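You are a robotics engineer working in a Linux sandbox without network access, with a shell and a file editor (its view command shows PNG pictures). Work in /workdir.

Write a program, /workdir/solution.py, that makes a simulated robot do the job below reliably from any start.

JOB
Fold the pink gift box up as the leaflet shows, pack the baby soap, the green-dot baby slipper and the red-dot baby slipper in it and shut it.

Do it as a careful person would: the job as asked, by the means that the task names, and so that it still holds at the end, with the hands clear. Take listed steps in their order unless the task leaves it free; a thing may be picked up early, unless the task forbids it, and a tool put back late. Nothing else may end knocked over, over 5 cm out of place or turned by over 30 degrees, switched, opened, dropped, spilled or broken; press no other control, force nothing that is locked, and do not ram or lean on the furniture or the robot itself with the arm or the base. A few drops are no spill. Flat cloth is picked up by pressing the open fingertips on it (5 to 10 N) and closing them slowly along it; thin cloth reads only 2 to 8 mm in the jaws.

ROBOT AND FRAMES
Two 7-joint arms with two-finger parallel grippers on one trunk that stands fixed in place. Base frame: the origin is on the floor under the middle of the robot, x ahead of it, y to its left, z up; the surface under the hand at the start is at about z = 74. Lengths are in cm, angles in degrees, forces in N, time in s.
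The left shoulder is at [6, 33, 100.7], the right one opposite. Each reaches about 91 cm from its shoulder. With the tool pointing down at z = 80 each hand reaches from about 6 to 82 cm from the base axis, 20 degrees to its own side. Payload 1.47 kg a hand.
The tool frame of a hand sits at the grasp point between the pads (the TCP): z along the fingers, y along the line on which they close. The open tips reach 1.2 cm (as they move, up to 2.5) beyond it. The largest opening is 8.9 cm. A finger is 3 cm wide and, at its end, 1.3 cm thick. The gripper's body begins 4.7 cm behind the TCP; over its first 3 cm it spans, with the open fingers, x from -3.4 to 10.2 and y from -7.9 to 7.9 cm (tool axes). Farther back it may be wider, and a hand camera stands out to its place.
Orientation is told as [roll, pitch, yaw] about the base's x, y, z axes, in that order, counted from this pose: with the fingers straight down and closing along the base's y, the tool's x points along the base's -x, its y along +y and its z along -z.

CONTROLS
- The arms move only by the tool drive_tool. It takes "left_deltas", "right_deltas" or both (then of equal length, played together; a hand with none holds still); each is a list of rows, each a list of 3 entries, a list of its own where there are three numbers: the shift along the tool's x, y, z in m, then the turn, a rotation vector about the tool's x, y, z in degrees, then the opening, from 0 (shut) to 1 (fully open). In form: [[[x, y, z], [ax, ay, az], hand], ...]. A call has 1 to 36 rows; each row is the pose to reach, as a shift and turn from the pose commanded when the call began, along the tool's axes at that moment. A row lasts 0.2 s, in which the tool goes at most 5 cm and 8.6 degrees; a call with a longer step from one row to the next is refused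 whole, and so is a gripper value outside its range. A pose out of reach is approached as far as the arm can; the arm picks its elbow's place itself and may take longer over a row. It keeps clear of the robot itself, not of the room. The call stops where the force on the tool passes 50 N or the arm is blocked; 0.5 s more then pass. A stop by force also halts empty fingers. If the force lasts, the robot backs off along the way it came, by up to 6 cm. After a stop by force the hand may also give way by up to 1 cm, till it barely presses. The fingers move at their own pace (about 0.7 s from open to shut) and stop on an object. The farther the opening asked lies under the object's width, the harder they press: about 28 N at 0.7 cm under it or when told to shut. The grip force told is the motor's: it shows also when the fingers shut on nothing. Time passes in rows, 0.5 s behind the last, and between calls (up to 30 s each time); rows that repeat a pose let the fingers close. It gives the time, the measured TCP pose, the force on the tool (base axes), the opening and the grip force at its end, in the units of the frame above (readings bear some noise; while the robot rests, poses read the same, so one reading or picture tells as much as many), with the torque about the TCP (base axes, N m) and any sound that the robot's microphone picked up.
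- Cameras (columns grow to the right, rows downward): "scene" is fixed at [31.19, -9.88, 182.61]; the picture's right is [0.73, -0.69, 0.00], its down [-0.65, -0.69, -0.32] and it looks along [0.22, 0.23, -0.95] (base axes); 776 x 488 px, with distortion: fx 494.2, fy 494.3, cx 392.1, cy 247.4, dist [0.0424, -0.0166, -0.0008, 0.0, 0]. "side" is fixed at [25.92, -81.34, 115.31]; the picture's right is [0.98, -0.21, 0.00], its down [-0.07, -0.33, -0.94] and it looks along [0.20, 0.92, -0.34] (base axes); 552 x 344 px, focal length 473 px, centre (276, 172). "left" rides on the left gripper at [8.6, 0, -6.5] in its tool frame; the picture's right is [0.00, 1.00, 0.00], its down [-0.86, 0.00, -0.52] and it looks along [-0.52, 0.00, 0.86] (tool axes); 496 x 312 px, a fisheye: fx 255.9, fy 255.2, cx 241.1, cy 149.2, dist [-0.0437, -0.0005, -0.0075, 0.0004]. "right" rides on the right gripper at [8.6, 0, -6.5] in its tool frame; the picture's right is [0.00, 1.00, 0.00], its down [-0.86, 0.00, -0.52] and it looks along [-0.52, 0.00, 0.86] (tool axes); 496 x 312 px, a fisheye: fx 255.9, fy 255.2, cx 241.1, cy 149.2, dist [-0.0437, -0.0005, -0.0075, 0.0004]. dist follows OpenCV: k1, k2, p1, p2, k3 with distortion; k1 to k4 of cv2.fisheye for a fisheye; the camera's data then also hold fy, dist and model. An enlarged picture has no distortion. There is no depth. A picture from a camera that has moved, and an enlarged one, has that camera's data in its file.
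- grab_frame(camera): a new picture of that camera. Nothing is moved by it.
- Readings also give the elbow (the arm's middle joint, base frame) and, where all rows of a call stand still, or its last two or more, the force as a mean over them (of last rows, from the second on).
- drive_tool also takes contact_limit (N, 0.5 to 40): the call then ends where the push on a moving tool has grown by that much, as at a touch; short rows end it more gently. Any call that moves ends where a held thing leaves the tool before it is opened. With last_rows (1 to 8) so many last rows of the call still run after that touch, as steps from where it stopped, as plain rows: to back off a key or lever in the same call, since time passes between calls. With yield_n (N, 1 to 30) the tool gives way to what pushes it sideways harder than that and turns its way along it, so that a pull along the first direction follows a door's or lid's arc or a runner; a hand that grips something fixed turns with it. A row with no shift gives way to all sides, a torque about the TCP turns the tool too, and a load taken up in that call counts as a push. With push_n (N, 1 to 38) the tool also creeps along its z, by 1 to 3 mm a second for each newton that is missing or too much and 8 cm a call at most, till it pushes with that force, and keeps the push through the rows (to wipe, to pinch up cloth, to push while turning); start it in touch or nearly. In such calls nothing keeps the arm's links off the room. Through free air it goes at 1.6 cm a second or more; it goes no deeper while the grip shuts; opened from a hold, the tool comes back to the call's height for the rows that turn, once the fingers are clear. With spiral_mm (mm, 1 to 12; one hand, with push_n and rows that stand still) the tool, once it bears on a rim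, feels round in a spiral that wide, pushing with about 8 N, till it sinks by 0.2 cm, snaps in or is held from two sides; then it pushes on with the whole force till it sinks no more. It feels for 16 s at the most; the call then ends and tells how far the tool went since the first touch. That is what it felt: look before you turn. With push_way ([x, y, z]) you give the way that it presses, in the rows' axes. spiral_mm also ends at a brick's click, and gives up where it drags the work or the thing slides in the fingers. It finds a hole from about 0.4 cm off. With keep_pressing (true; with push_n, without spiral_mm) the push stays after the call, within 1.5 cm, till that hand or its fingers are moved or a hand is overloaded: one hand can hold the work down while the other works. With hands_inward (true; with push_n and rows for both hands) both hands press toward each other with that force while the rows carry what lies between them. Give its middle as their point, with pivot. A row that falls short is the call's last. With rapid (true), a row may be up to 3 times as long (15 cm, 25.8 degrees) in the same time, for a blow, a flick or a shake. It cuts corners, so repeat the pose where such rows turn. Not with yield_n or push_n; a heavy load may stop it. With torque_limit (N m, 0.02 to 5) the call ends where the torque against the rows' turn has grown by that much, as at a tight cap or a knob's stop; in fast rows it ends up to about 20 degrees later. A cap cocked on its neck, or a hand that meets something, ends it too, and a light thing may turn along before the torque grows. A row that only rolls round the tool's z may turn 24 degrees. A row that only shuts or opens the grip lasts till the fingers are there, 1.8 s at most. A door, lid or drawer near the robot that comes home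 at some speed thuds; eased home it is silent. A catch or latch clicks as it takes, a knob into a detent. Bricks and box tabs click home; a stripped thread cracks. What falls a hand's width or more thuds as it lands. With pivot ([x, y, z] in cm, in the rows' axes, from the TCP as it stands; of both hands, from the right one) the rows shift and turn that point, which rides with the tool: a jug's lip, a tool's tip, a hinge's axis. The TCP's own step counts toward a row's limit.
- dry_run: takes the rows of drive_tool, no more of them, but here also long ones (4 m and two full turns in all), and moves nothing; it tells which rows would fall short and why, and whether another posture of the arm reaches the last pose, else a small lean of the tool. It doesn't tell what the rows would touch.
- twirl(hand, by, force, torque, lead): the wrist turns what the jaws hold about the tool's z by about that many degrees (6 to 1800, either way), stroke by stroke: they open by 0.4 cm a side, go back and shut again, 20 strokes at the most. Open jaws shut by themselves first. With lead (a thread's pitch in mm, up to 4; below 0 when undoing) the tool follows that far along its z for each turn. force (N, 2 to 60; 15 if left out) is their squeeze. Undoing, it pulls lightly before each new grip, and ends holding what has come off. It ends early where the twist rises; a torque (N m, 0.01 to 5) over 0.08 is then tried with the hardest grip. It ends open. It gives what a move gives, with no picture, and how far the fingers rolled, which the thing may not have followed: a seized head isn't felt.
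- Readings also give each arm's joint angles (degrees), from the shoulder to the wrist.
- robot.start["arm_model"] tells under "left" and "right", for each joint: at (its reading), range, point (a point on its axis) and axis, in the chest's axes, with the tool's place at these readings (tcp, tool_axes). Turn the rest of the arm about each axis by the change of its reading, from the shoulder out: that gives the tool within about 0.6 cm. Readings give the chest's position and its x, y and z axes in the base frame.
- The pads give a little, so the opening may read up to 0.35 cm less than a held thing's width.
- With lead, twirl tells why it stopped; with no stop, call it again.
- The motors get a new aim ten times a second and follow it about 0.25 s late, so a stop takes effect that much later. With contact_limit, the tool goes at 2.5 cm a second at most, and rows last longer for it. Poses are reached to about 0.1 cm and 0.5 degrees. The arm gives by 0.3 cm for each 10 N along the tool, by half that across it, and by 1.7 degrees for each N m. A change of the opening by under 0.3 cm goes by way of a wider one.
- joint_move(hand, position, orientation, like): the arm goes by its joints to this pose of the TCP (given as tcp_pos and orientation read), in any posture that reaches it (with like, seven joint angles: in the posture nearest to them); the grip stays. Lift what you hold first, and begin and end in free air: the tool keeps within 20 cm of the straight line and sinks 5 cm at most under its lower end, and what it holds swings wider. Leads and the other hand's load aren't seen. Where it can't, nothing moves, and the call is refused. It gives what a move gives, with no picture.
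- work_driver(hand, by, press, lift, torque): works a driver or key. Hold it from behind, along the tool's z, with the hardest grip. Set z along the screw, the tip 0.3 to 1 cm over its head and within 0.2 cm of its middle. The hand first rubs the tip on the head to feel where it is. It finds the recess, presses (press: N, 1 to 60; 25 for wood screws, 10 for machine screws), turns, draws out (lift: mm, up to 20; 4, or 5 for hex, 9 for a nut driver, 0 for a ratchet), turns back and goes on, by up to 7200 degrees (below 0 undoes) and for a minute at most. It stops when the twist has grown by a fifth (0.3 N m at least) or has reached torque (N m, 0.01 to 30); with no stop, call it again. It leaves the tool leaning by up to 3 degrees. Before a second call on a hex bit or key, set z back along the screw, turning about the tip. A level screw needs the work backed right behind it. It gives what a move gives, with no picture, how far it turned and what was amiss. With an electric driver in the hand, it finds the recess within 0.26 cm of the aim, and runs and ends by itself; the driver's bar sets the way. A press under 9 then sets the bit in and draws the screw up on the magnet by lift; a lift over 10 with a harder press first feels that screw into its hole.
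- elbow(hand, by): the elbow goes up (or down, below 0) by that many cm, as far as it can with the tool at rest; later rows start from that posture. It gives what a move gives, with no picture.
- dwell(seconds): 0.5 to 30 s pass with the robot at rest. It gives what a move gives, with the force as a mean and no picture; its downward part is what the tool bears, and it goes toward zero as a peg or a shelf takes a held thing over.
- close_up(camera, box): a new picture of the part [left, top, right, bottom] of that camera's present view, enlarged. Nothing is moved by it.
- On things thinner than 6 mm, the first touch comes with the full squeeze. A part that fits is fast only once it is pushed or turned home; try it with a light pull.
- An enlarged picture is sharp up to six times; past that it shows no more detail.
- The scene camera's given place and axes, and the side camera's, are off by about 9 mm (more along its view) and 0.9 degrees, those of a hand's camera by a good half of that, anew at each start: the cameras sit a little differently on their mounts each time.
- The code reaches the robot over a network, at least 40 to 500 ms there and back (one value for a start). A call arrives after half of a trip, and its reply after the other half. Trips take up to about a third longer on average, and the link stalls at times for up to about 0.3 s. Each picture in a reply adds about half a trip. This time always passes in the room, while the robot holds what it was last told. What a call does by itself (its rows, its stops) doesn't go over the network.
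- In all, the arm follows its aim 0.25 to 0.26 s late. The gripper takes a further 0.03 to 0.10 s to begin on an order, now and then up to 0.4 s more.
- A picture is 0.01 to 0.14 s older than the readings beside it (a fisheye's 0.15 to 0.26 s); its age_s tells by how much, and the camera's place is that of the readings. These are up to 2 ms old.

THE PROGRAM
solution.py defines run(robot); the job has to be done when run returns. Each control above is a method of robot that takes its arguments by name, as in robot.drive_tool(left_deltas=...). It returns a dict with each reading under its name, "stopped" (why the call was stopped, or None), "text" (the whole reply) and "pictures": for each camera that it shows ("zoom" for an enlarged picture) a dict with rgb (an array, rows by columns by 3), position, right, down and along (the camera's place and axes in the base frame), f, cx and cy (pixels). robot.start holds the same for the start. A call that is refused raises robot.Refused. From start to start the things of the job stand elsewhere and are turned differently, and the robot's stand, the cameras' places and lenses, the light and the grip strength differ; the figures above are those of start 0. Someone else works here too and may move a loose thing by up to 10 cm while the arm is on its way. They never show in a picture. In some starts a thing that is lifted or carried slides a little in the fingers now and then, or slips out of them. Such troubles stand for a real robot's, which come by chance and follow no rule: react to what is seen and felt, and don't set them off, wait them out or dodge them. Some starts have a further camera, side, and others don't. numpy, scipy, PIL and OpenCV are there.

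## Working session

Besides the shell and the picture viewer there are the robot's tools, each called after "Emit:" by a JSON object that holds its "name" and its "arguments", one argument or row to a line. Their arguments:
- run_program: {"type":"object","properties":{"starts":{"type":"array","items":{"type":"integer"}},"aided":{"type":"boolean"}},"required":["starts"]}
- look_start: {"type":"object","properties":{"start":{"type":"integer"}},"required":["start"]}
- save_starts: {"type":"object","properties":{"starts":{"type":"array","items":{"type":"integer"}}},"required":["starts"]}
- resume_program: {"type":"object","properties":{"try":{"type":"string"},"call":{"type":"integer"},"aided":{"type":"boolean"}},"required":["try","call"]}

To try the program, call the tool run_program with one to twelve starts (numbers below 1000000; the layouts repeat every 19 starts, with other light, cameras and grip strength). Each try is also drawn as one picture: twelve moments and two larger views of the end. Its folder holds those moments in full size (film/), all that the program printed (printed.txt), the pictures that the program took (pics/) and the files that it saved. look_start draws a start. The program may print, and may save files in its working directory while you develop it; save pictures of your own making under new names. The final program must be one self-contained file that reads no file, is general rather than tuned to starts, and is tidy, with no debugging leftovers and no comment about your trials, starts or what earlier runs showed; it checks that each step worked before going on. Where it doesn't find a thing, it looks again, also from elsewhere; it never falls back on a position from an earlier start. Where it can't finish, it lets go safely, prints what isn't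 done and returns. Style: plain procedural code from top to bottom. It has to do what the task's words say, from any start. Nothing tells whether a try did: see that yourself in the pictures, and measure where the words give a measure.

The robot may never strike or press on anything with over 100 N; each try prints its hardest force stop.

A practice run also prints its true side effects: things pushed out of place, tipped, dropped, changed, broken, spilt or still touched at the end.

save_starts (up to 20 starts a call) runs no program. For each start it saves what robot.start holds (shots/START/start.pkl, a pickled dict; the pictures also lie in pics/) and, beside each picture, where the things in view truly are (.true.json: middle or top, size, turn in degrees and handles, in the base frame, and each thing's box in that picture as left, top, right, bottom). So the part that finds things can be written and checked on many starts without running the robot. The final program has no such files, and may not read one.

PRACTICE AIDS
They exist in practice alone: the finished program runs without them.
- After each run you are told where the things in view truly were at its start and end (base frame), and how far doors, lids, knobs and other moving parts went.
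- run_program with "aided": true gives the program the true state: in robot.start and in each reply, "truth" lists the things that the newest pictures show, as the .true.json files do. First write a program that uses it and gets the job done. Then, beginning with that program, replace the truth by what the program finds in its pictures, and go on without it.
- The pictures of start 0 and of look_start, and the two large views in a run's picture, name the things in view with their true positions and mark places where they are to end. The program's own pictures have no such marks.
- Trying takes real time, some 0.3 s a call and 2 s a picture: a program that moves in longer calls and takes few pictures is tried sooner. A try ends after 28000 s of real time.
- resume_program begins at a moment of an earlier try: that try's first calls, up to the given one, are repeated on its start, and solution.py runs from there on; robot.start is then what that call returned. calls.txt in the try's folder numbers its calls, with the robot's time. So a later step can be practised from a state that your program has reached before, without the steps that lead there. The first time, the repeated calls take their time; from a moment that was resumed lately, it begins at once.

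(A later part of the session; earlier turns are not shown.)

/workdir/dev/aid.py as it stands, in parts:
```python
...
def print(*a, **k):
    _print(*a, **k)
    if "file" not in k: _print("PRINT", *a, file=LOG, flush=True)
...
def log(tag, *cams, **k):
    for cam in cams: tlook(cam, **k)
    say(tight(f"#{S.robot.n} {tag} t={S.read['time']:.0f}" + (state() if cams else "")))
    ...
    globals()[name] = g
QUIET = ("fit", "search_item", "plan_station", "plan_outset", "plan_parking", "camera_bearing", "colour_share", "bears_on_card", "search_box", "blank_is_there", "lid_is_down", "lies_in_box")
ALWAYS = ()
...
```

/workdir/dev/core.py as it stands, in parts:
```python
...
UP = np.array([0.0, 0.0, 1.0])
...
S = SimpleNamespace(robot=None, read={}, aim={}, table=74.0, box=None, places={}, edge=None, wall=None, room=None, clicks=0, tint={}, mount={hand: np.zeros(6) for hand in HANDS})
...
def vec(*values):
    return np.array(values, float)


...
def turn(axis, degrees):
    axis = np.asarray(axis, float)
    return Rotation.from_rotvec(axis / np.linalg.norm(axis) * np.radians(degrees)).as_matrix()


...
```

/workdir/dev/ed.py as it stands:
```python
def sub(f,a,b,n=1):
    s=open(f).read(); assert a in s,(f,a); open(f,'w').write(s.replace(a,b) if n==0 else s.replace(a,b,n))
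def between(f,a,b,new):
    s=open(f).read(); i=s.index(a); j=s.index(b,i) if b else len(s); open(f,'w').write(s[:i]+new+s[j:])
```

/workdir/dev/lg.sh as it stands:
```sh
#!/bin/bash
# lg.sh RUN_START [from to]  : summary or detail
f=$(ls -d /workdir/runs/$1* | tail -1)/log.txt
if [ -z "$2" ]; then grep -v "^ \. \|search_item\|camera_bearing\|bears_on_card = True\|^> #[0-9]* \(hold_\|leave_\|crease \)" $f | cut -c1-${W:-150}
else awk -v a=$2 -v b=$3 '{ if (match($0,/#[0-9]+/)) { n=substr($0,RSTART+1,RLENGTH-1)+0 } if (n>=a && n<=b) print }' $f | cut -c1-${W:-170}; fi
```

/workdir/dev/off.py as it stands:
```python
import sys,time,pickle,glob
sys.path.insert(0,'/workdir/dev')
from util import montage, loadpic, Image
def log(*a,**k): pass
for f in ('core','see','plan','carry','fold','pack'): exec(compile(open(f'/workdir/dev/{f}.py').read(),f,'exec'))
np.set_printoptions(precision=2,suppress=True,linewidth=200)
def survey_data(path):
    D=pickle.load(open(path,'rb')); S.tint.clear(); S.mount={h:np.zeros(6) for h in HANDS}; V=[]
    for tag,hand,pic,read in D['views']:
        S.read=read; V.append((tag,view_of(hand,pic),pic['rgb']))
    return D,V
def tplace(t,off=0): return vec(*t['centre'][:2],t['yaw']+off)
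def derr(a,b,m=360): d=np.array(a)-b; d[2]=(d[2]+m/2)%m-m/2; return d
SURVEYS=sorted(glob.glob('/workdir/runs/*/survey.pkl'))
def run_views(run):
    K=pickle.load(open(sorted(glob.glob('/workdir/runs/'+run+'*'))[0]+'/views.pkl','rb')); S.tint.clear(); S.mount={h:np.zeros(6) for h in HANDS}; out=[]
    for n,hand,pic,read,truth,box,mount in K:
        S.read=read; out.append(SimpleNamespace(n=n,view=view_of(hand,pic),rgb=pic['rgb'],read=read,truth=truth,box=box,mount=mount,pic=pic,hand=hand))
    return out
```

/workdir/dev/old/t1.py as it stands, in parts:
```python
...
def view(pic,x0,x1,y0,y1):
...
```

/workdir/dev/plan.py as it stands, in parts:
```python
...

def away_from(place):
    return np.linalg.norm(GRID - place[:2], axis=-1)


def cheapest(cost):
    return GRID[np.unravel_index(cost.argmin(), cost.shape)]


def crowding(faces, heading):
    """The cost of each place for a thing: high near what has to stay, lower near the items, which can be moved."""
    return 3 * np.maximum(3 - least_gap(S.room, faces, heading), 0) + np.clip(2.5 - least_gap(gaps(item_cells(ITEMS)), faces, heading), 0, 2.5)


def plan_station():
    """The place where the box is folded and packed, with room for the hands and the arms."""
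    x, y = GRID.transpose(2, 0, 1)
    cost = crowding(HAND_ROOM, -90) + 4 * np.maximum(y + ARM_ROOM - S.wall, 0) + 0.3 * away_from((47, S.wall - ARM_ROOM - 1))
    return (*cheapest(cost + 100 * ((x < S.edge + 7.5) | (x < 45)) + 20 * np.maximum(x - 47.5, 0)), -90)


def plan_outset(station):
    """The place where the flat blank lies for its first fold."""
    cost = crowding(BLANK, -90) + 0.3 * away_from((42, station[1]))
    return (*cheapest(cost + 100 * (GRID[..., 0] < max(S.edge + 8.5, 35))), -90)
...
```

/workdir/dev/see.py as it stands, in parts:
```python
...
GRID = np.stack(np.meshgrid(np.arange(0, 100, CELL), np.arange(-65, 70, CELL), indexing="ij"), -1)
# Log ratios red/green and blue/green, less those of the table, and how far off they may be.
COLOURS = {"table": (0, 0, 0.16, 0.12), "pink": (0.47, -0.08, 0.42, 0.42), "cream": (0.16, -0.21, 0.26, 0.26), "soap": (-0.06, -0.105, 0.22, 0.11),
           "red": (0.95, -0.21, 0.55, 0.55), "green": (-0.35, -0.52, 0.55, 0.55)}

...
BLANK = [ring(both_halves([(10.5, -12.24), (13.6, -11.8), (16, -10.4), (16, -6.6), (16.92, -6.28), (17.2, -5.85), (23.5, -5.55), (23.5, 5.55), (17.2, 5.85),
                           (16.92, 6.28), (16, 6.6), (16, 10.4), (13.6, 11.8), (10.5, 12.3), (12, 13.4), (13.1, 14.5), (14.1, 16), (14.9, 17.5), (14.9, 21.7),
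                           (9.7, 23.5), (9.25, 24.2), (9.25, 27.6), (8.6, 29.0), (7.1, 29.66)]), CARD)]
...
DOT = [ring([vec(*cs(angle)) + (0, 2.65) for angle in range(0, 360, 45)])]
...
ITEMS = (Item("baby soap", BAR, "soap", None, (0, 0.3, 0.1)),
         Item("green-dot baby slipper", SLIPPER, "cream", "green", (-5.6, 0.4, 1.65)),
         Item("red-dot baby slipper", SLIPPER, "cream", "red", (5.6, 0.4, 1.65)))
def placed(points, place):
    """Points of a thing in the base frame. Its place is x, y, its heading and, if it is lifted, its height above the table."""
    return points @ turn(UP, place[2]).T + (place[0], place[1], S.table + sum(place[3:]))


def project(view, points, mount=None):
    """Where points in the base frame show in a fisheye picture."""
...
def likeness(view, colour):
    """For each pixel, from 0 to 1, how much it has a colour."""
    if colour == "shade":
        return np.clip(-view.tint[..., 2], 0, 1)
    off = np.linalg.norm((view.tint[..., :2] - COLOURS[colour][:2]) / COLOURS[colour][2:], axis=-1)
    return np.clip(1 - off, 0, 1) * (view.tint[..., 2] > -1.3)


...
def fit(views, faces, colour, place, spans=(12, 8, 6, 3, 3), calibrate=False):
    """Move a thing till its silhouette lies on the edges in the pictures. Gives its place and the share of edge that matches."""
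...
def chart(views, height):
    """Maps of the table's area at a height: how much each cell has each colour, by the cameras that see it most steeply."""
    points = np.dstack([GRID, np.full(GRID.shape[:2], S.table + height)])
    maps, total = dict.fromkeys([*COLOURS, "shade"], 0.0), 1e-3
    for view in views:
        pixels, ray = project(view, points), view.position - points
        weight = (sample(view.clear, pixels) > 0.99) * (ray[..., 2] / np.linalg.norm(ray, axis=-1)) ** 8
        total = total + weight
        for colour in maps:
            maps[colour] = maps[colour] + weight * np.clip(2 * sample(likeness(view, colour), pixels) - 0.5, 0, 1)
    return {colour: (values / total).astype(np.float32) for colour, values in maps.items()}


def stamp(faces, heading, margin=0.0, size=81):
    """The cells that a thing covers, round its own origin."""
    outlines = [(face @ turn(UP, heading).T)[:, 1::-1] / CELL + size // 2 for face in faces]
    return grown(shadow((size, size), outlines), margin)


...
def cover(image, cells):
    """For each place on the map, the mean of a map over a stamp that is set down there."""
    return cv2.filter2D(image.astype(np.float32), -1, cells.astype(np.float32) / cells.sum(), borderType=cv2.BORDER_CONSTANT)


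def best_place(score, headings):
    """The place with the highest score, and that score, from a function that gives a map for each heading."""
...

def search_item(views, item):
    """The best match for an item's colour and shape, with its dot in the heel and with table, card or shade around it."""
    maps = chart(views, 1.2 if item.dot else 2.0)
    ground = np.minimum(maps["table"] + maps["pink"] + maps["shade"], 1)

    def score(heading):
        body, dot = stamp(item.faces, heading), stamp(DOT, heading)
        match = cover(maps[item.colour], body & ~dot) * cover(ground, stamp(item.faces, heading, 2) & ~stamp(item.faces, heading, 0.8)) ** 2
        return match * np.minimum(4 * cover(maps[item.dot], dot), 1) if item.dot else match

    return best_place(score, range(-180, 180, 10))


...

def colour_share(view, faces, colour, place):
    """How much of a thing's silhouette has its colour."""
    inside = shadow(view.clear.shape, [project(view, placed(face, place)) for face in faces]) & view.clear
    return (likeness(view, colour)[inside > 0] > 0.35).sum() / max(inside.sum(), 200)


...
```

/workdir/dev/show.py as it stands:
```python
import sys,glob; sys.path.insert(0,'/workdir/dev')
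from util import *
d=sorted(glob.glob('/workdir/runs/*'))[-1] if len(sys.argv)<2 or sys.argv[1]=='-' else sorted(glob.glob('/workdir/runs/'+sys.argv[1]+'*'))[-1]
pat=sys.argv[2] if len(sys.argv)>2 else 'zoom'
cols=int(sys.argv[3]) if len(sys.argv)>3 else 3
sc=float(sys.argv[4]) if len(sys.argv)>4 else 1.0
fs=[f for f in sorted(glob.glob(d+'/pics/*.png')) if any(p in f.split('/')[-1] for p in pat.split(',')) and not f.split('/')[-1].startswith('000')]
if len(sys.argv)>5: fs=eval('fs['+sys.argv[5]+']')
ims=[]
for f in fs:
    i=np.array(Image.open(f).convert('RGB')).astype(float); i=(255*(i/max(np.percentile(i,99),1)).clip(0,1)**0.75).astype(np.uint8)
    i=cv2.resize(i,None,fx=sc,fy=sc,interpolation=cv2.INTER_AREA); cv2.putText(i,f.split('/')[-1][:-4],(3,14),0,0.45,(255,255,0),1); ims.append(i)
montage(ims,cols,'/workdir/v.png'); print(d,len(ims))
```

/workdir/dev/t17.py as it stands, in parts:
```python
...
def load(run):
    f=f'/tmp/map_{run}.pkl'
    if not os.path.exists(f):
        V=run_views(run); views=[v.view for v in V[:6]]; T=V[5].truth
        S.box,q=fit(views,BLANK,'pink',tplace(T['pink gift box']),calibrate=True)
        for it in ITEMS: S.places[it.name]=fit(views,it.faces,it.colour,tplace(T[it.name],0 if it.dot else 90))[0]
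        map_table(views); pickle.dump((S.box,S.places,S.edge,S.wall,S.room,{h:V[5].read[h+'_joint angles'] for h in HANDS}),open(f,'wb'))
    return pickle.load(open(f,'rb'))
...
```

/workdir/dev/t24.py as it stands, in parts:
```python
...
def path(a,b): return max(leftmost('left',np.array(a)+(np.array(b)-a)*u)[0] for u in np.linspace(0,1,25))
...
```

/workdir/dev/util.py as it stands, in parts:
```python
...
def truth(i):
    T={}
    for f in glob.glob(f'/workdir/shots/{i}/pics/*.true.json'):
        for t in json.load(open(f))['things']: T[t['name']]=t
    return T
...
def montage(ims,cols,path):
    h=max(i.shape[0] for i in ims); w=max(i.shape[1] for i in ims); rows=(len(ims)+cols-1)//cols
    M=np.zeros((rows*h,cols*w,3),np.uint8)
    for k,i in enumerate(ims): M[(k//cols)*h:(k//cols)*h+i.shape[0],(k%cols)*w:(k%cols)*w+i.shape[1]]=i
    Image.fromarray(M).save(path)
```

```bash
cd /workdir/dev; cat > t25.py <<'EOF'
import glob,re,sys
for d in sorted(sum([glob.glob('/workdir/runs/'+p+'*') for p in sys.argv[1:]],[])):
    try: L=open(d+'/log.txt').read().splitlines()
    except Exception: continue
    for i,l in enumerate(L):
        if 'prise_front' in l and l.startswith('>'):
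            rows=[]
            for m in L[i+1:i+22]:
                if m.startswith('>') or 'PRINT' in m: break
                g=re.search(r'R\[(.*?)\] F\[(.*?)\] w([\d.]+)',m)
                if g: rows.append(([float(x) for x in g[1].split()],[float(x) for x in g[2].split()],float(g[3])))
            low=[r for r in rows if r[0][2]<0.5 and r[2]>8][:12]
            k=next((j for j,r in enumerate(rows) if j>1 and r[0][2]>4),len(rows))
            s=' '.join(f"({r[0][1]:.2f},{r[0][2]:.2f}|{r[1][1]:.0f},{r[1][2]:.0f})" for r in rows[max(1,k-4):k+1])
            w=[r[2] for r in rows if r[2]<1]
            print(d[-12:],l.split()[-1],s,'OK' if w and w[0]>0.14 else 'FAIL')
EOF
python3 t25.py 06 07
```

```text
/069_start10 6 (-7.19,0.43|-5,8) (-6.75,0.44|-4,6) (-6.24,0.45|-3,5) (-5.73,0.45|-3,5) (-2.06,9.40|-0,0) FAIL
/069_start10 8 (-8.62,0.21|1,2) (-7.65,0.15|-5,4) (-7.58,0.15|-9,4) (-4.04,10.48|-10,5) OK
/069_start12 6 (-8.55,0.22|0,0) (-7.80,0.14|-7,7) (-7.80,0.14|-8,6) (-4.26,10.66|-10,5) OK
071_start101 6 (-6.94,0.47|-4,6) (-6.50,0.47|-4,6) (-6.20,0.46|-5,7) (-5.71,0.45|-3,7) (-2.03,9.44|0,0) FAIL
071_start101 8 (-8.61,0.23|0,0) (-8.53,0.19|-1,2) (-7.80,0.15|-6,3) (-7.73,0.15|-10,7) (-4.21,10.51|-11,5) OK
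071_start103 6 (-8.57,0.22|-0,1) (-8.55,0.20|-2,2) (-7.75,0.16|-6,4) (-7.64,0.16|-8,5) (-4.16,10.65|-7,2) OK
071_start107 6 (-8.48,0.20|0,1) (-8.50,0.18|1,3) (-7.79,0.17|-7,5) (-3.88,10.64|0,0) FAIL
071_start107 8 (-8.36,0.18|0,2) (-8.37,0.18|1,2) (-7.63,0.15|-5,3) (-7.50,0.15|-12,8) (-4.00,10.50|-11,5) OK
071_start108 6 (-8.56,0.21|0,1) (-8.56,0.18|-1,3) (-7.59,0.17|-5,2) (-7.58,0.17|-8,7) (-4.18,10.56|-7,2) OK
071_start110 6 (-8.63,0.24|-0,-0) (-8.57,0.17|-0,2) (-7.50,0.16|-3,5) (-7.45,0.14|-10,8) (-4.04,10.33|-10,5) OK
071_start112 6 (-8.41,0.23|0,1) (-8.42,0.20|0,3) (-7.66,0.19|-5,5) (-7.59,0.18|-7,4) (-4.07,10.55|-6,3) OK
/071_start95 6 (-8.52,0.12|0,0) (-8.51,0.09|-1,2) (-7.66,0.14|-6,7) (-7.66,0.13|-8,9) (-4.22,10.50|-8,4) OK
/071_start96 6 (-8.54,0.28|-0,-0) (-8.53,0.24|0,2) (-7.70,0.19|-4,5) (-7.59,0.15|-9,6) (-4.04,10.51|-8,5) OK
/071_start98 6 (-8.45,0.06|-0,1) (-8.45,0.04|0,2) (-7.56,0.01|-3,2) (-7.43,-0.02|-8,4) (-4.06,10.36|-6,3) OK
/071_start99 6 (-8.56,0.06|-1,1) (-8.57,0.05|-0,2) (-7.55,-0.01|-4,3) (-7.45,-0.03|-6,4) (-4.11,10.29|-6,1) OK
074_start115 6 (-8.50,0.24|-0,-0) (-8.45,0.20|-1,2) (-7.71,0.18|-5,2) (-7.67,0.18|-7,4) (-4.17,10.55|-10,5) OK
074_start116 6 (-8.50,0.10|-0,0) (-8.49,0.07|0,2) (-7.63,0.05|-5,4) (-7.54,0.02|-7,4) (-4.18,10.29|-10,4) OK
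074_start119 6 (-8.53,0.20|-1,2) (-7.57,0.39|-5,9) (-7.09,0.40|-5,8) (-6.98,0.38|-9,10) (-3.15,10.34|0,0) FAIL
074_start119 8 (-8.53,0.21|-2,2) (-7.65,0.17|-5,2) (-7.51,0.15|-10,5) (-4.11,10.48|-11,5) OK
074_start121 6 (-8.43,0.19|0,2) (-7.62,0.21|-3,1) (-7.50,0.17|-6,4) (-4.01,10.60|-8,2) OK
074_start123 6 (-8.52,0.06|0,1) (-8.49,0.01|-0,4) (-8.45,-0.01|-17,9) (-8.34,0.16|0,2) FAIL
074_start124 6 (-8.57,0.10|-0,-0) (-8.51,0.07|-1,1) (-8.45,0.08|-1,2) (-7.74,-0.02|-7,6) (-4.19,10.63|-6,2) OK
074_start126 6 (-8.55,0.24|1,2) (-7.79,0.15|-6,4) (-7.69,0.16|-7,2) (-4.19,10.65|-8,4) OK
074_start128 6 (-8.57,0.21|1,1) (-8.59,0.17|-0,5) (-7.62,0.14|-4,5) (-7.56,0.13|-10,8) (-4.17,10.28|-12,5) OK
074_start130 6 (-8.56,0.22|1,2) (-8.58,0.20|1,2) (-7.72,0.15|-3,6) (-7.55,0.10|-11,12) (-4.17,10.26|-10,4) OK
074_start132 6 (-8.49,0.21|0,1) (-8.51,0.20|-0,1) (-8.50,0.18|-2,2) (-8.39,0.15|-16,9) (-3.91,10.74|-0,1) FAIL
074_start132 8 (-7.05,0.44|-5,8) (-6.28,0.44|-4,7) (-5.71,0.44|-4,6) (-5.19,0.43|-5,8) (-1.47,9.01|0,-0) FAIL
074_start132 10 (-7.09,0.39|-5,8) (-6.48,0.41|-4,8) (-5.89,0.41|-5,9) (-5.17,0.43|-5,8) (-1.60,9.01|0,-0) FAIL
```

```bash
cd /workdir/dev; python3 - <<'EOF'
import pickle,glob,re,sys
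sys.path.insert(0,'.')
from off import *
import __main__
for d in sorted(glob.glob('/workdir/runs/07[14]*')+glob.glob('/workdir/runs/069*')):
    try: st=pickle.load(open(d+'/states.pkl','rb'))
    except Exception: continue
    m=re.search(r'> #(\d+) prise_front',open(d+'/log.txt').read())
    if not m: continue
    s=pickle.loads(st[int(m[1])]); b=s['box']
    tipx=b[0]+ (turn(UP,b[2])@vec(6,-12.95,0))[0]
    print(d[-12:],int(d.split('start')[1])%19,'edge',s['edge'],'box',np.round(b,1),'pad x',round(tipx,1),'pad-edge',round(tipx-s['edge'],1))
EOF
```

```text
/069_start10 10 edge 30.0 box [ 43.5   8.5 -92.1] pad x 30.3 pad-edge 0.3
/069_start12 12 edge 20.0 box [ 37.3  -1.2 -84.4] pad x 25.0 pad-edge 5.0
071_start101 6 edge 30.0 box [ 44.2   9.7 -93.7] pad x 30.9 pad-edge 0.9
071_start103 8 edge 25.0 box [ 41.4  -1.1 -92.3] pad x 28.2 pad-edge 3.2
071_start107 12 edge 20.0 box [ 37.6  -1.4 -84.3] pad x 25.3 pad-edge 5.3
071_start108 13 edge 25.0 box [ 41.   -0.5 -93.1] pad x 27.8 pad-edge 2.8
071_start110 15 edge 30.0 box [ 43.5  -0.  -93.9] pad x 30.2 pad-edge 0.2
071_start112 17 edge 20.0 box [ 37.5   5.7 -94.5] pad x 24.1 pad-edge 4.1
/071_start95 0 edge 30.0 box [ 43.4   6.  -95.8] pad x 29.9 pad-edge -0.1
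/071_start96 1 edge 20.0 box [ 40.   -3.9 -84.2] pad x 27.7 pad-edge 7.7
/071_start98 3 edge 35.0 box [ 45.9   9.6 -94.6] pad x 32.5 pad-edge -2.5
/071_start99 4 edge 35.0 box [ 45.6  -2.8 -86.3] pad x 33.1 pad-edge -1.9
074_start115 1 edge 20.0 box [ 39.3  -3.3 -85.2] pad x 26.9 pad-edge 6.9
074_start116 2 edge 40.0 box [ 49.4   5.3 -90.7] pad x 36.3 pad-edge -3.7
074_start119 5 edge 30.0 box [ 43.9   4.8 -92.4] pad x 30.7 pad-edge 0.7
074_start121 7 edge 25.0 box [ 40.4   5.2 -90.6] pad x 27.4 pad-edge 2.4
074_start123 9 edge 30.0 box [ 43.2   3.7 -93. ] pad x 29.9 pad-edge -0.1
074_start124 10 edge 30.0 box [ 42.3   9.8 -90.8] pad x 29.3 pad-edge -0.7
074_start126 12 edge 20.0 box [ 37.2  -0.8 -85.9] pad x 24.8 pad-edge 4.8
074_start128 14 edge 25.0 box [ 39.5  -0.8 -87.4] pad x 26.8 pad-edge 1.8
074_start130 16 edge 25.0 box [ 40.4  -1.2 -92.2] pad x 27.2 pad-edge 2.2
074_start132 18 edge 30.0 box [ 43.3   8.8 -88.1] pad x 30.6 pad-edge 0.6
```

```bash
cd /workdir/dev; ./lg.sh 074_start125; cat t21.py; python3 show.py 074_start125 '*left*' 3 1.0
```

```text
> #0 survey
 #20 fit pink = (43.09 9.11 -97.76) 0.99
 #20 fit soap = (54.45 37.21 25.03) 0.76
 #20 fit cream = (34.89 42.89 20.25) 0.99
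 #26 fit pink = (43.09 9.12 -97.79) 0.99
 #26 fit soap = (54.52 37.21 24.09) 0.80
 #26 fit cream = (34.96 42.99 18.54) 1.00
 #32 fit pink = (43.10 9.12 -97.81) 0.99
 #32 fit soap = (54.52 37.23 23.79) 0.81
 #32 fit cream = (35.03 42.98 18.09) 1.00
 #38 fit pink = (43.09 9.11 -97.79) 0.99
 #38 fit soap = (54.50 37.21 24.64) 0.79
 #38 fit cream = (35.02 42.98 18.17) 1.00
PRINT Stopped, as the blank, the soap and the two slippers were not all found. Not done: fold the box; pack the baby soap; pack the green-dot baby sli
from off import *
import off
_bp=off.best_place
res=[]
for d in sorted(glob.glob('/workdir/runs/'+sys.argv[1]+'*'))[int(sys.argv[2])::2]:
    run=d.split('/')[-1]; V=run_views(run); line=run[-3:]
    S.box,q=fit([v.view for v in V[:6]],BLANK,'pink',tplace(V[5].truth['pink gift box']),calibrate=True)
    for sel,name in ((V[:2],'A'),(V[:6],'ABC')):
        views=[v.view for v in sel]; line+=f" |{name}"
        for it in ITEMS:
            T=tplace(V[5].truth[it.name],0 if it.dot else 90); near=away_from(T)<7; r=[]
            for mask in (near,~near):
                off.best_place=lambda score,h:_bp(lambda a:score(a)*mask,h)
                pl,sc=search_item(views,it); pl,m=fit(views,it.faces,it.colour,pl); r.append((sc,m))
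            line+=f" {r[0][0]:.2f}/{r[0][1]:.2f}({r[1][0]:.2f}/{r[1][1]:.2f})".replace('0.','.')
    print(line,flush=True)Traceback (most recent call last):
  File "/workdir/dev/show.py", line 13, in <module>
    montage(ims,cols,'/workdir/v.png'); print(d,len(ims))
    ~~~~~~~^^^^^^^^^^^^^^^^^^^^^^^^^^^
  File "/workdir/dev/util.py", line 32, in montage
    h=max(i.shape[0] for i in ims); w=max(i.shape[1] for i in ims); rows=(len(ims)+cols-1)//cols
ValueError: max() iterable argument is empty
```

View /workdir/v.png

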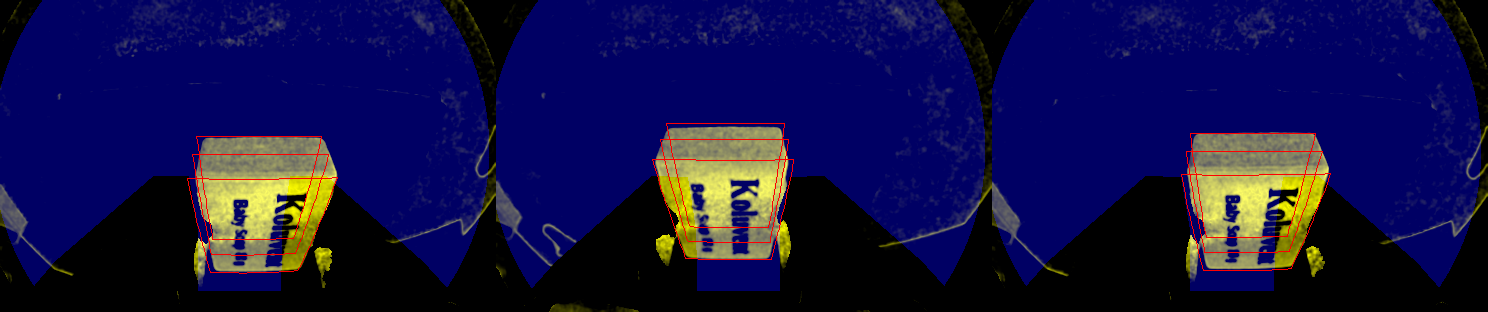

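```bash
cd /workdir/dev; cat > t26.py <<'EOF'
from off import *
V=run_views('074_start125')
S.box,q=fit([v.view for v in V[:6]],BLANK,'pink',tplace(V[5].truth['pink gift box']),calibrate=True)
for it in ITEMS:
    print(it.name,tplace(V[5].truth[it.name]))
    for sel in (V[:2],V[:6],V[2:8]):
        views=[v.view for v in sel]; pl,sc=search_item(views,it); p2,m=fit(views,it.faces,it.colour,pl); print('  ',np.round(pl,1),round(sc,3),round(m,2))
views=[v.view for v in V[:6]]; maps=chart(views,1.2)
def im(m): return np.dstack([(np.clip(m,0,1)*255).astype(np.uint8)[::-1,::-1]]*3)
crop=lambda m: cv2.resize(im(m)[90:160,15:95],None,fx=4.4,fy=4.4,interpolation=cv2.INTER_NEAREST)
ims=[v.rgb for v in V[:6] if v.hand=='left']+[np.hstack([crop(maps[c])[:,:248] for c in cc]) for cc in (('cream','green'),('table','shade'),('pink','soap'))]
montage(ims,3,'/workdir/v.png')
EOF
python3 t26.py
```

```text
baby soap [ 54.8  37.  115. ]
   [54.5 37.  30. ] 0.752 0.87
   [54.5 37.  30. ] 0.76 0.78
   [54.5 37.  30. ] 0.751 0.8
green-dot baby slipper [35.  43.3 17. ]
   [35.  42.5 10. ] 0.049 0.99
   [35. 43. 10.] 0.06 0.99
   [35. 43. 10.] 0.045 1.0
red-dot baby slipper [ 40.6 -25.1 -81. ]
   [ 40.5 -25.  -90. ] 0.771 0.95
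   [ 40.5 -25.  -90. ] 0.857 0.95
   [ 40.5 -25.  -80. ] 0.877 0.96
```

View /workdir/v.png

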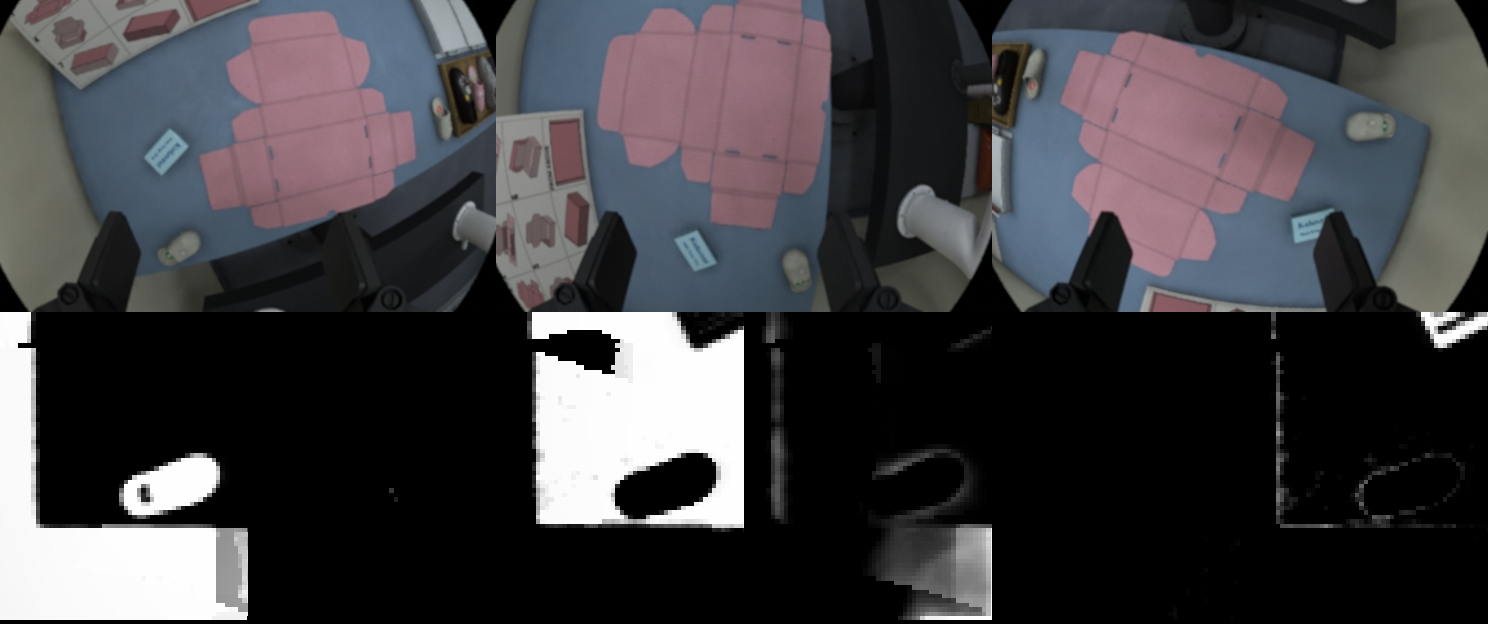

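```bash
cd /workdir/dev; cat > t26.py <<'EOF'
from off import *
ims=[]
def crop(v,place,half=9):
    c=project(v.view,placed(vec(0,0,1.2),place)); r=np.linalg.norm(project(v.view,placed(vec(0,half,1.2),place))-c); r=int(max(r,20)); x,y=c.round().astype(int)
    pad=lambda a:cv2.copyMakeBorder(a,200,200,200,200,0)[y+200-r:y+200+r,x+200-r:x+200+r]
    rs=lambda a:cv2.resize(pad(a),(200,200),interpolation=cv2.INTER_NEAREST)
    t=v.view.tint; g=lambda m:np.dstack([(np.clip(m,0,1)*255).astype(np.uint8)]*3)
    return np.vstack([rs(v.rgb),rs(g(0.5+(t[...,0]-0.16)/0.8)),rs(g(0.5+(t[...,1]+0.21)/0.8)),rs(np.dstack([g(likeness(v.view,c)*2-.5)[...,0] for c in ('red','green','cream')]))])
V=run_views('074_start125'); T=tplace(V[5].truth['green-dot baby slipper'])
for v in V[:6:2]: ims.append(crop(v,T))
T=tplace(V[5].truth['red-dot baby slipper'])
for v in V[1:6:2]: ims.append(crop(v,T))
V=run_views('074_start116'); v=[v for v in V if 340<v.n<350][0]; S.mount=v.mount; S.box=v.box
ims.append(crop(v,(48.27,11.39,-89.3)))
print(search_item([v.view],ITEMS[2]),search_item([v.view],ITEMS[1]))
montage(ims,7,'/workdir/v.png')
EOF
python3 t26.py
```

```text
((np.float64(52.5), np.float64(12.5), -80), np.float32(0.21729656)) ((np.float64(48.0), np.float64(11.5), -90), np.float32(0.297062))
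```

View /workdir/v.png

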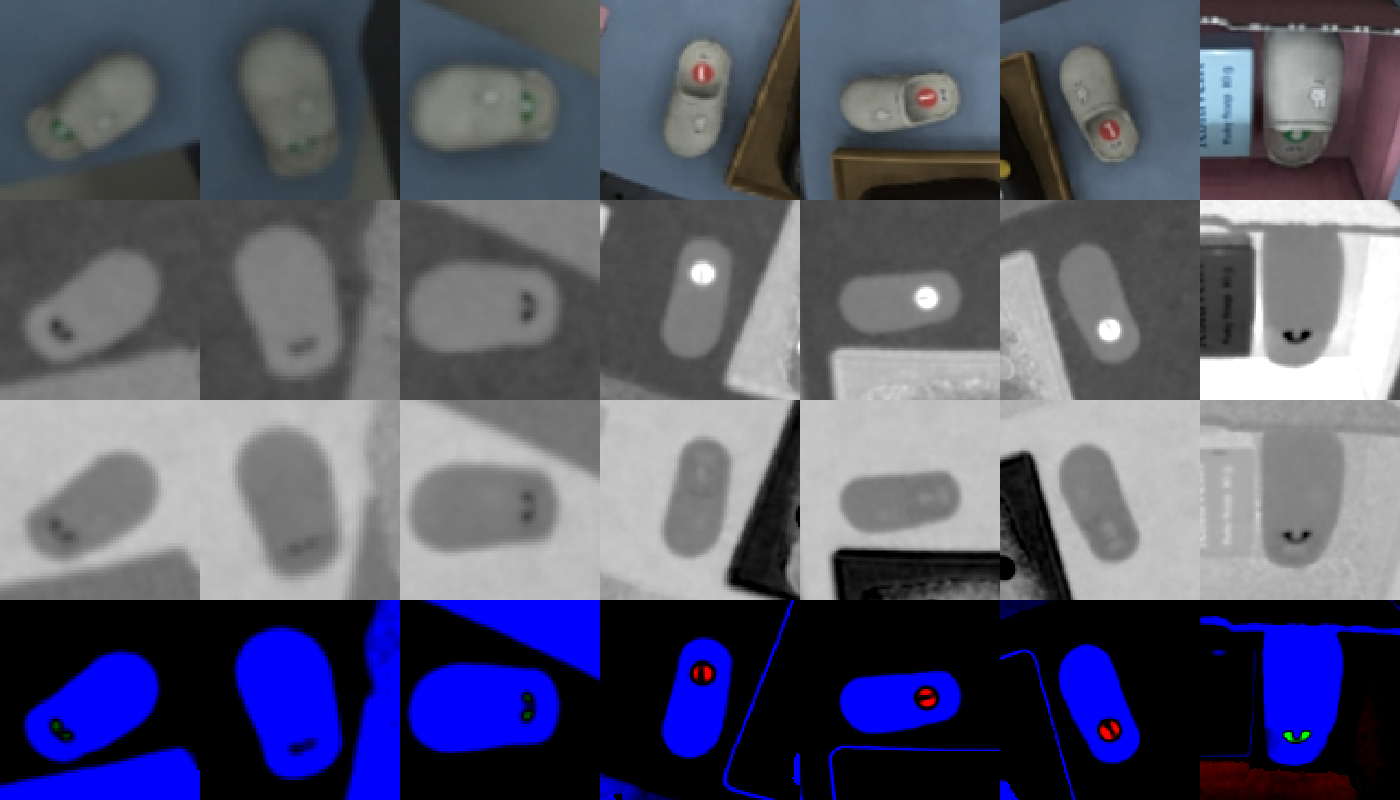

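```bash
cd /workdir/dev; cat ed.py; cp -r /workdir/dev /workdir/dev_bak_074 2>/dev/null; python3 - <<'EOF'
from ed import *
sub('see.py','''COLOURS = {"table": (0, 0, 0.16, 0.12), "pink": (0.47, -0.08, 0.42, 0.42), "cream": (0.16, -0.21, 0.26, 0.26), "soap": (-0.06, -0.105, 0.22, 0.11),
           "red": (0.95, -0.21, 0.55, 0.55), "green": (-0.35, -0.52, 0.55, 0.55)}''','''COLOURS = {"table": (0, 0, 0.16, 0.12), "pink": (0.47, -0.08, 0.42, 0.42), "cream": (0.16, -0.21, 0.26, 0.26),
           "soap": (-0.06, -0.105, 0.22, 0.11), "red": (0.95, -0.21, 0.55, 0.55)}''')
sub('see.py','''    if colour == "shade":
        return np.clip(-view.tint[..., 2], 0, 1)
    off = np.linalg.norm((view.tint[..., :2] - COLOURS[colour][:2]) / COLOURS[colour][2:], axis=-1)
    return np.clip(1 - off, 0, 1) * (view.tint[..., 2] > -1.3)
''','''    red, blue, light = view.tint.transpose(2, 0, 1)
    if colour == "shade":
        return np.clip(-light, 0, 1)
    if colour == "green":
        return np.clip(np.minimum(0.16 - red, -0.32 - 2 * blue) / 0.3, 0, 1) * (light > -1.3)
    return np.clip(1 - np.linalg.norm((view.tint[..., :2] - COLOURS[colour][:2]) / COLOURS[colour][2:], axis=-1), 0, 1) * (light > -1.3)
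''')
sub('see.py','''dict.fromkeys([*COLOURS, "shade"], 0.0)''','''dict.fromkeys([*COLOURS, "green", "shade"], 0.0)''')
between('see.py','def search_item(','def colour_share(','''def away_from(place):
    return np.linalg.norm(GRID - place[:2], axis=-1)


def item_scores(maps, item, heading):
    """For each place, the match with an item's colour and shape, with its dot in the heel and with table, card or shade around it."""
    ground = np.minimum(maps["table"] + maps["pink"] + maps["shade"], 1)
    body, dot = stamp(item.faces, heading), stamp(DOT, heading)
    match = cover(maps[item.colour], body & ~dot) * cover(ground, stamp(item.faces, heading, 2) & ~stamp(item.faces, heading, 0.8)) ** 2
    return match * np.minimum(4 * cover(maps[item.dot], dot), 1) if item.dot else match


def find_item(views, item):
    """Note where an item lies, if the pictures show it clearly."""
    scores = partial(item_scores, chart(views, 1.2 if item.dot else 2.0), item)
    place, match = fit(views, item.faces, item.colour, best_place(scores, range(-180, 180, 10))[0])
    found = np.max(scores(place[2]) * (away_from(place) < 1.6)) * match ** 3 > 0.08
    if found:
        S.places[item.name] = place
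    return found


''')
sub('plan.py','''def away_from(place):
    return np.linalg.norm(GRID - place[:2], axis=-1)


''','')
sub('aid.py','"fit", "search_item",','"fit", "find_item",')
sub('lg.sh','search_item','find_item.*True')
EOF
grep -n "def colour_share" -B6 see.py | head -20
cat > t21.py <<'EOF'
# every recorded view (and survey set): find_item against the truth
from off import *
import off
def trial(views,it,T):
    scores=partial(item_scores,chart(views,1.2 if it.dot else 2.0),it)
    p0,s0=best_place(scores,range(-180,180,10)); place,match=fit(views,it.faces,it.colour,p0)
    q=np.max(scores(place[2])*(away_from(place)<1.6))*match**3
    return q,np.hypot(*(np.array(place[:2])-T[:2])),s0,match,place
runs=sorted(sum([glob.glob('/workdir/runs/'+p+'*') for p in sys.argv[2:]],[]))[int(sys.argv[1])::2]
for d in runs:
    run=d.split('/')[-1]
    try: V=run_views(run)
    except Exception: continue
    if len(V)<6: continue
    S.box,q=fit([v.view for v in V[:6]],BLANK,'pink',tplace(V[5].truth['pink gift box']),calibrate=True); line=run
    for sel,name in ((V[:2],'A'),(V[:6],'ABC')):
        line+=' |'+name
        for it in ITEMS:
            q,e,s0,m,p=trial([v.view for v in sel],it,tplace(V[5].truth[it.name])); line+=f" {q:.2f}"+(f"(off {e:.0f})" if e>2 else '')
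    print(line,flush=True)
    for v in V[6:]:
        if v.n<200: continue
        for it in ITEMS[1:]:
            if it.name not in v.truth: continue
            q,e,s0,m,p=trial([v.view],it,tplace(v.truth[it.name]))
            if e>3 and q>0.03 or e<3 and q<0.12: print(f"    #{v.n} {v.hand} {it.name[:5]} q={q:.2f} off={e:.1f} s={s0:.2f} m={m:.2f} z={v.truth[it.name]['centre'][2]}",np.round(p),flush=True)
EOF
(timeout 560 python3 t21.py 0 074 > /tmp/a0.txt 2>&1 &) ; timeout 560 python3 t21.py 1 074 > /tmp/a1.txt 2>&1; sleep 5; cat /tmp/a0.txt /tmp/a1.txt
```

```text
def sub(f,a,b,n=1):
    s=open(f).read(); assert a in s,(f,a); open(f,'w').write(s.replace(a,b) if n==0 else s.replace(a,b,n))
def between(f,a,b,new):
    s=open(f).read(); i=s.index(a); j=s.index(b,i) if b else len(s); open(f,'w').write(s[:i]+new+s[j:])
216-    found = np.max(scores(place[2]) * (away_from(place) < 1.6)) * match ** 3 > 0.08
217-    if found:
218-        S.places[item.name] = place
219-    return found
220-
221-
222:def colour_share(view, faces, colour, place):
074_start115 |A 0.58 0.89 0.55 |ABC 0.64 0.92 0.63
    #342 right green q=0.12 off=1.1 s=0.32 m=0.73 z=75.9 [ 48.   6. -94.]
    #394 right red-d q=0.04 off=1.1 s=0.39 m=0.58 z=75.9 [ 49.  -5. -88.]
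074_start121 |A 0.21 0.92 0.29 |ABC 0.37 0.92 0.42
    #249 left green q=0.05 off=0.4 s=0.06 m=1.00 z=75.6 [ 44.  39. -91.]
    #253 left green q=0.00 off=0.7 s=0.12 m=0.54 z=75.6 [44. 39. 80.]
    #291 left green q=0.01 off=1.7 s=0.40 m=0.24 z=83.4 [  47.   11. -118.]
    #309 right red-d q=0.12 off=0.1 s=0.42 m=0.65 z=75.6 [ 26. -25.  16.]
    #319 right green q=0.06 off=0.9 s=0.31 m=0.59 z=75.9 [48. 11. 92.]
    #319 right red-d q=0.02 off=2.2 s=0.42 m=0.37 z=83.6 [  45.   -3. -186.]
074_start124 |A 0.38 0.87 0.78 |ABC 0.19 0.86 0.87
    #259 left green q=0.11 off=0.2 s=0.12 m=1.00 z=75.6 [ 39.  43. -90.]
    #274 left green q=0.10 off=0.4 s=0.19 m=1.00 z=75.6 [ 40.  43. -91.]
    #274 left red-d q=0.08 off=0.5 s=0.09 m=0.93 z=75.6 [ 49. -22. -85.]
    #284 left red-d q=0.06 off=0.2 s=0.07 m=0.95 z=75.6 [ 49. -23. -84.]
    #313 left green q=0.09 off=0.3 s=0.17 m=1.00 z=75.6 [ 40.  43. -91.]
    #313 left red-d q=0.06 off=0.5 s=0.08 m=0.92 z=75.6 [ 49. -22. -85.]
    #351 left red-d q=0.05 off=0.5 s=0.06 m=0.93 z=75.6 [ 49. -22. -85.]
    #394 left green q=0.07 off=0.4 s=0.14 m=1.00 z=75.6 [ 40.  43. -91.]
    #394 left red-d q=0.07 off=0.6 s=0.10 m=0.92 z=75.6 [ 49. -22. -85.]
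074_start116 |A 0.44 0.87 0.55 |ABC 0.35 0.90 0.69
    #238 left green q=0.08 off=0.2 s=0.14 m=0.84 z=75.6 [ 51.  42. -13.]
    #267 left green q=0.02 off=0.2 s=0.03 m=0.85 z=75.6 [ 51.  42. -11.]
    #316 left green q=0.05 off=0.4 s=0.19 m=0.66 z=75.9 [ 48.  11. -93.]
    #391 right green q=0.08 off=0.3 s=0.31 m=0.66 z=75.9 [ 48.  13. -89.]
074_start119 |A 0.48 0.92 0.87 |ABC 0.40 0.93 0.87
    #285 left red-d q=0.10 off=0.3 s=0.14 m=0.96 z=75.6 [ 60. -26.  89.]
    #326 right red-d q=0.06 off=0.4 s=0.08 m=0.89 z=75.6 [ 60. -26.  90.]
    #336 right green q=0.02 off=0.5 s=0.27 m=0.44 z=75.9 [ 48.  11. -95.]
074_start123 |A 0.46 0.91 0.59 |ABC 0.35 0.88 0.56
074_start125 |A 0.49 0.37 0.65 |ABC 0.36 0.44 0.71
074_start128 |A 0.62 0.93 0.65 |ABC 0.50 0.90 0.67
074_start132 |A 0.58 0.85 0.53 |ABC 0.39 0.92 0.56
```

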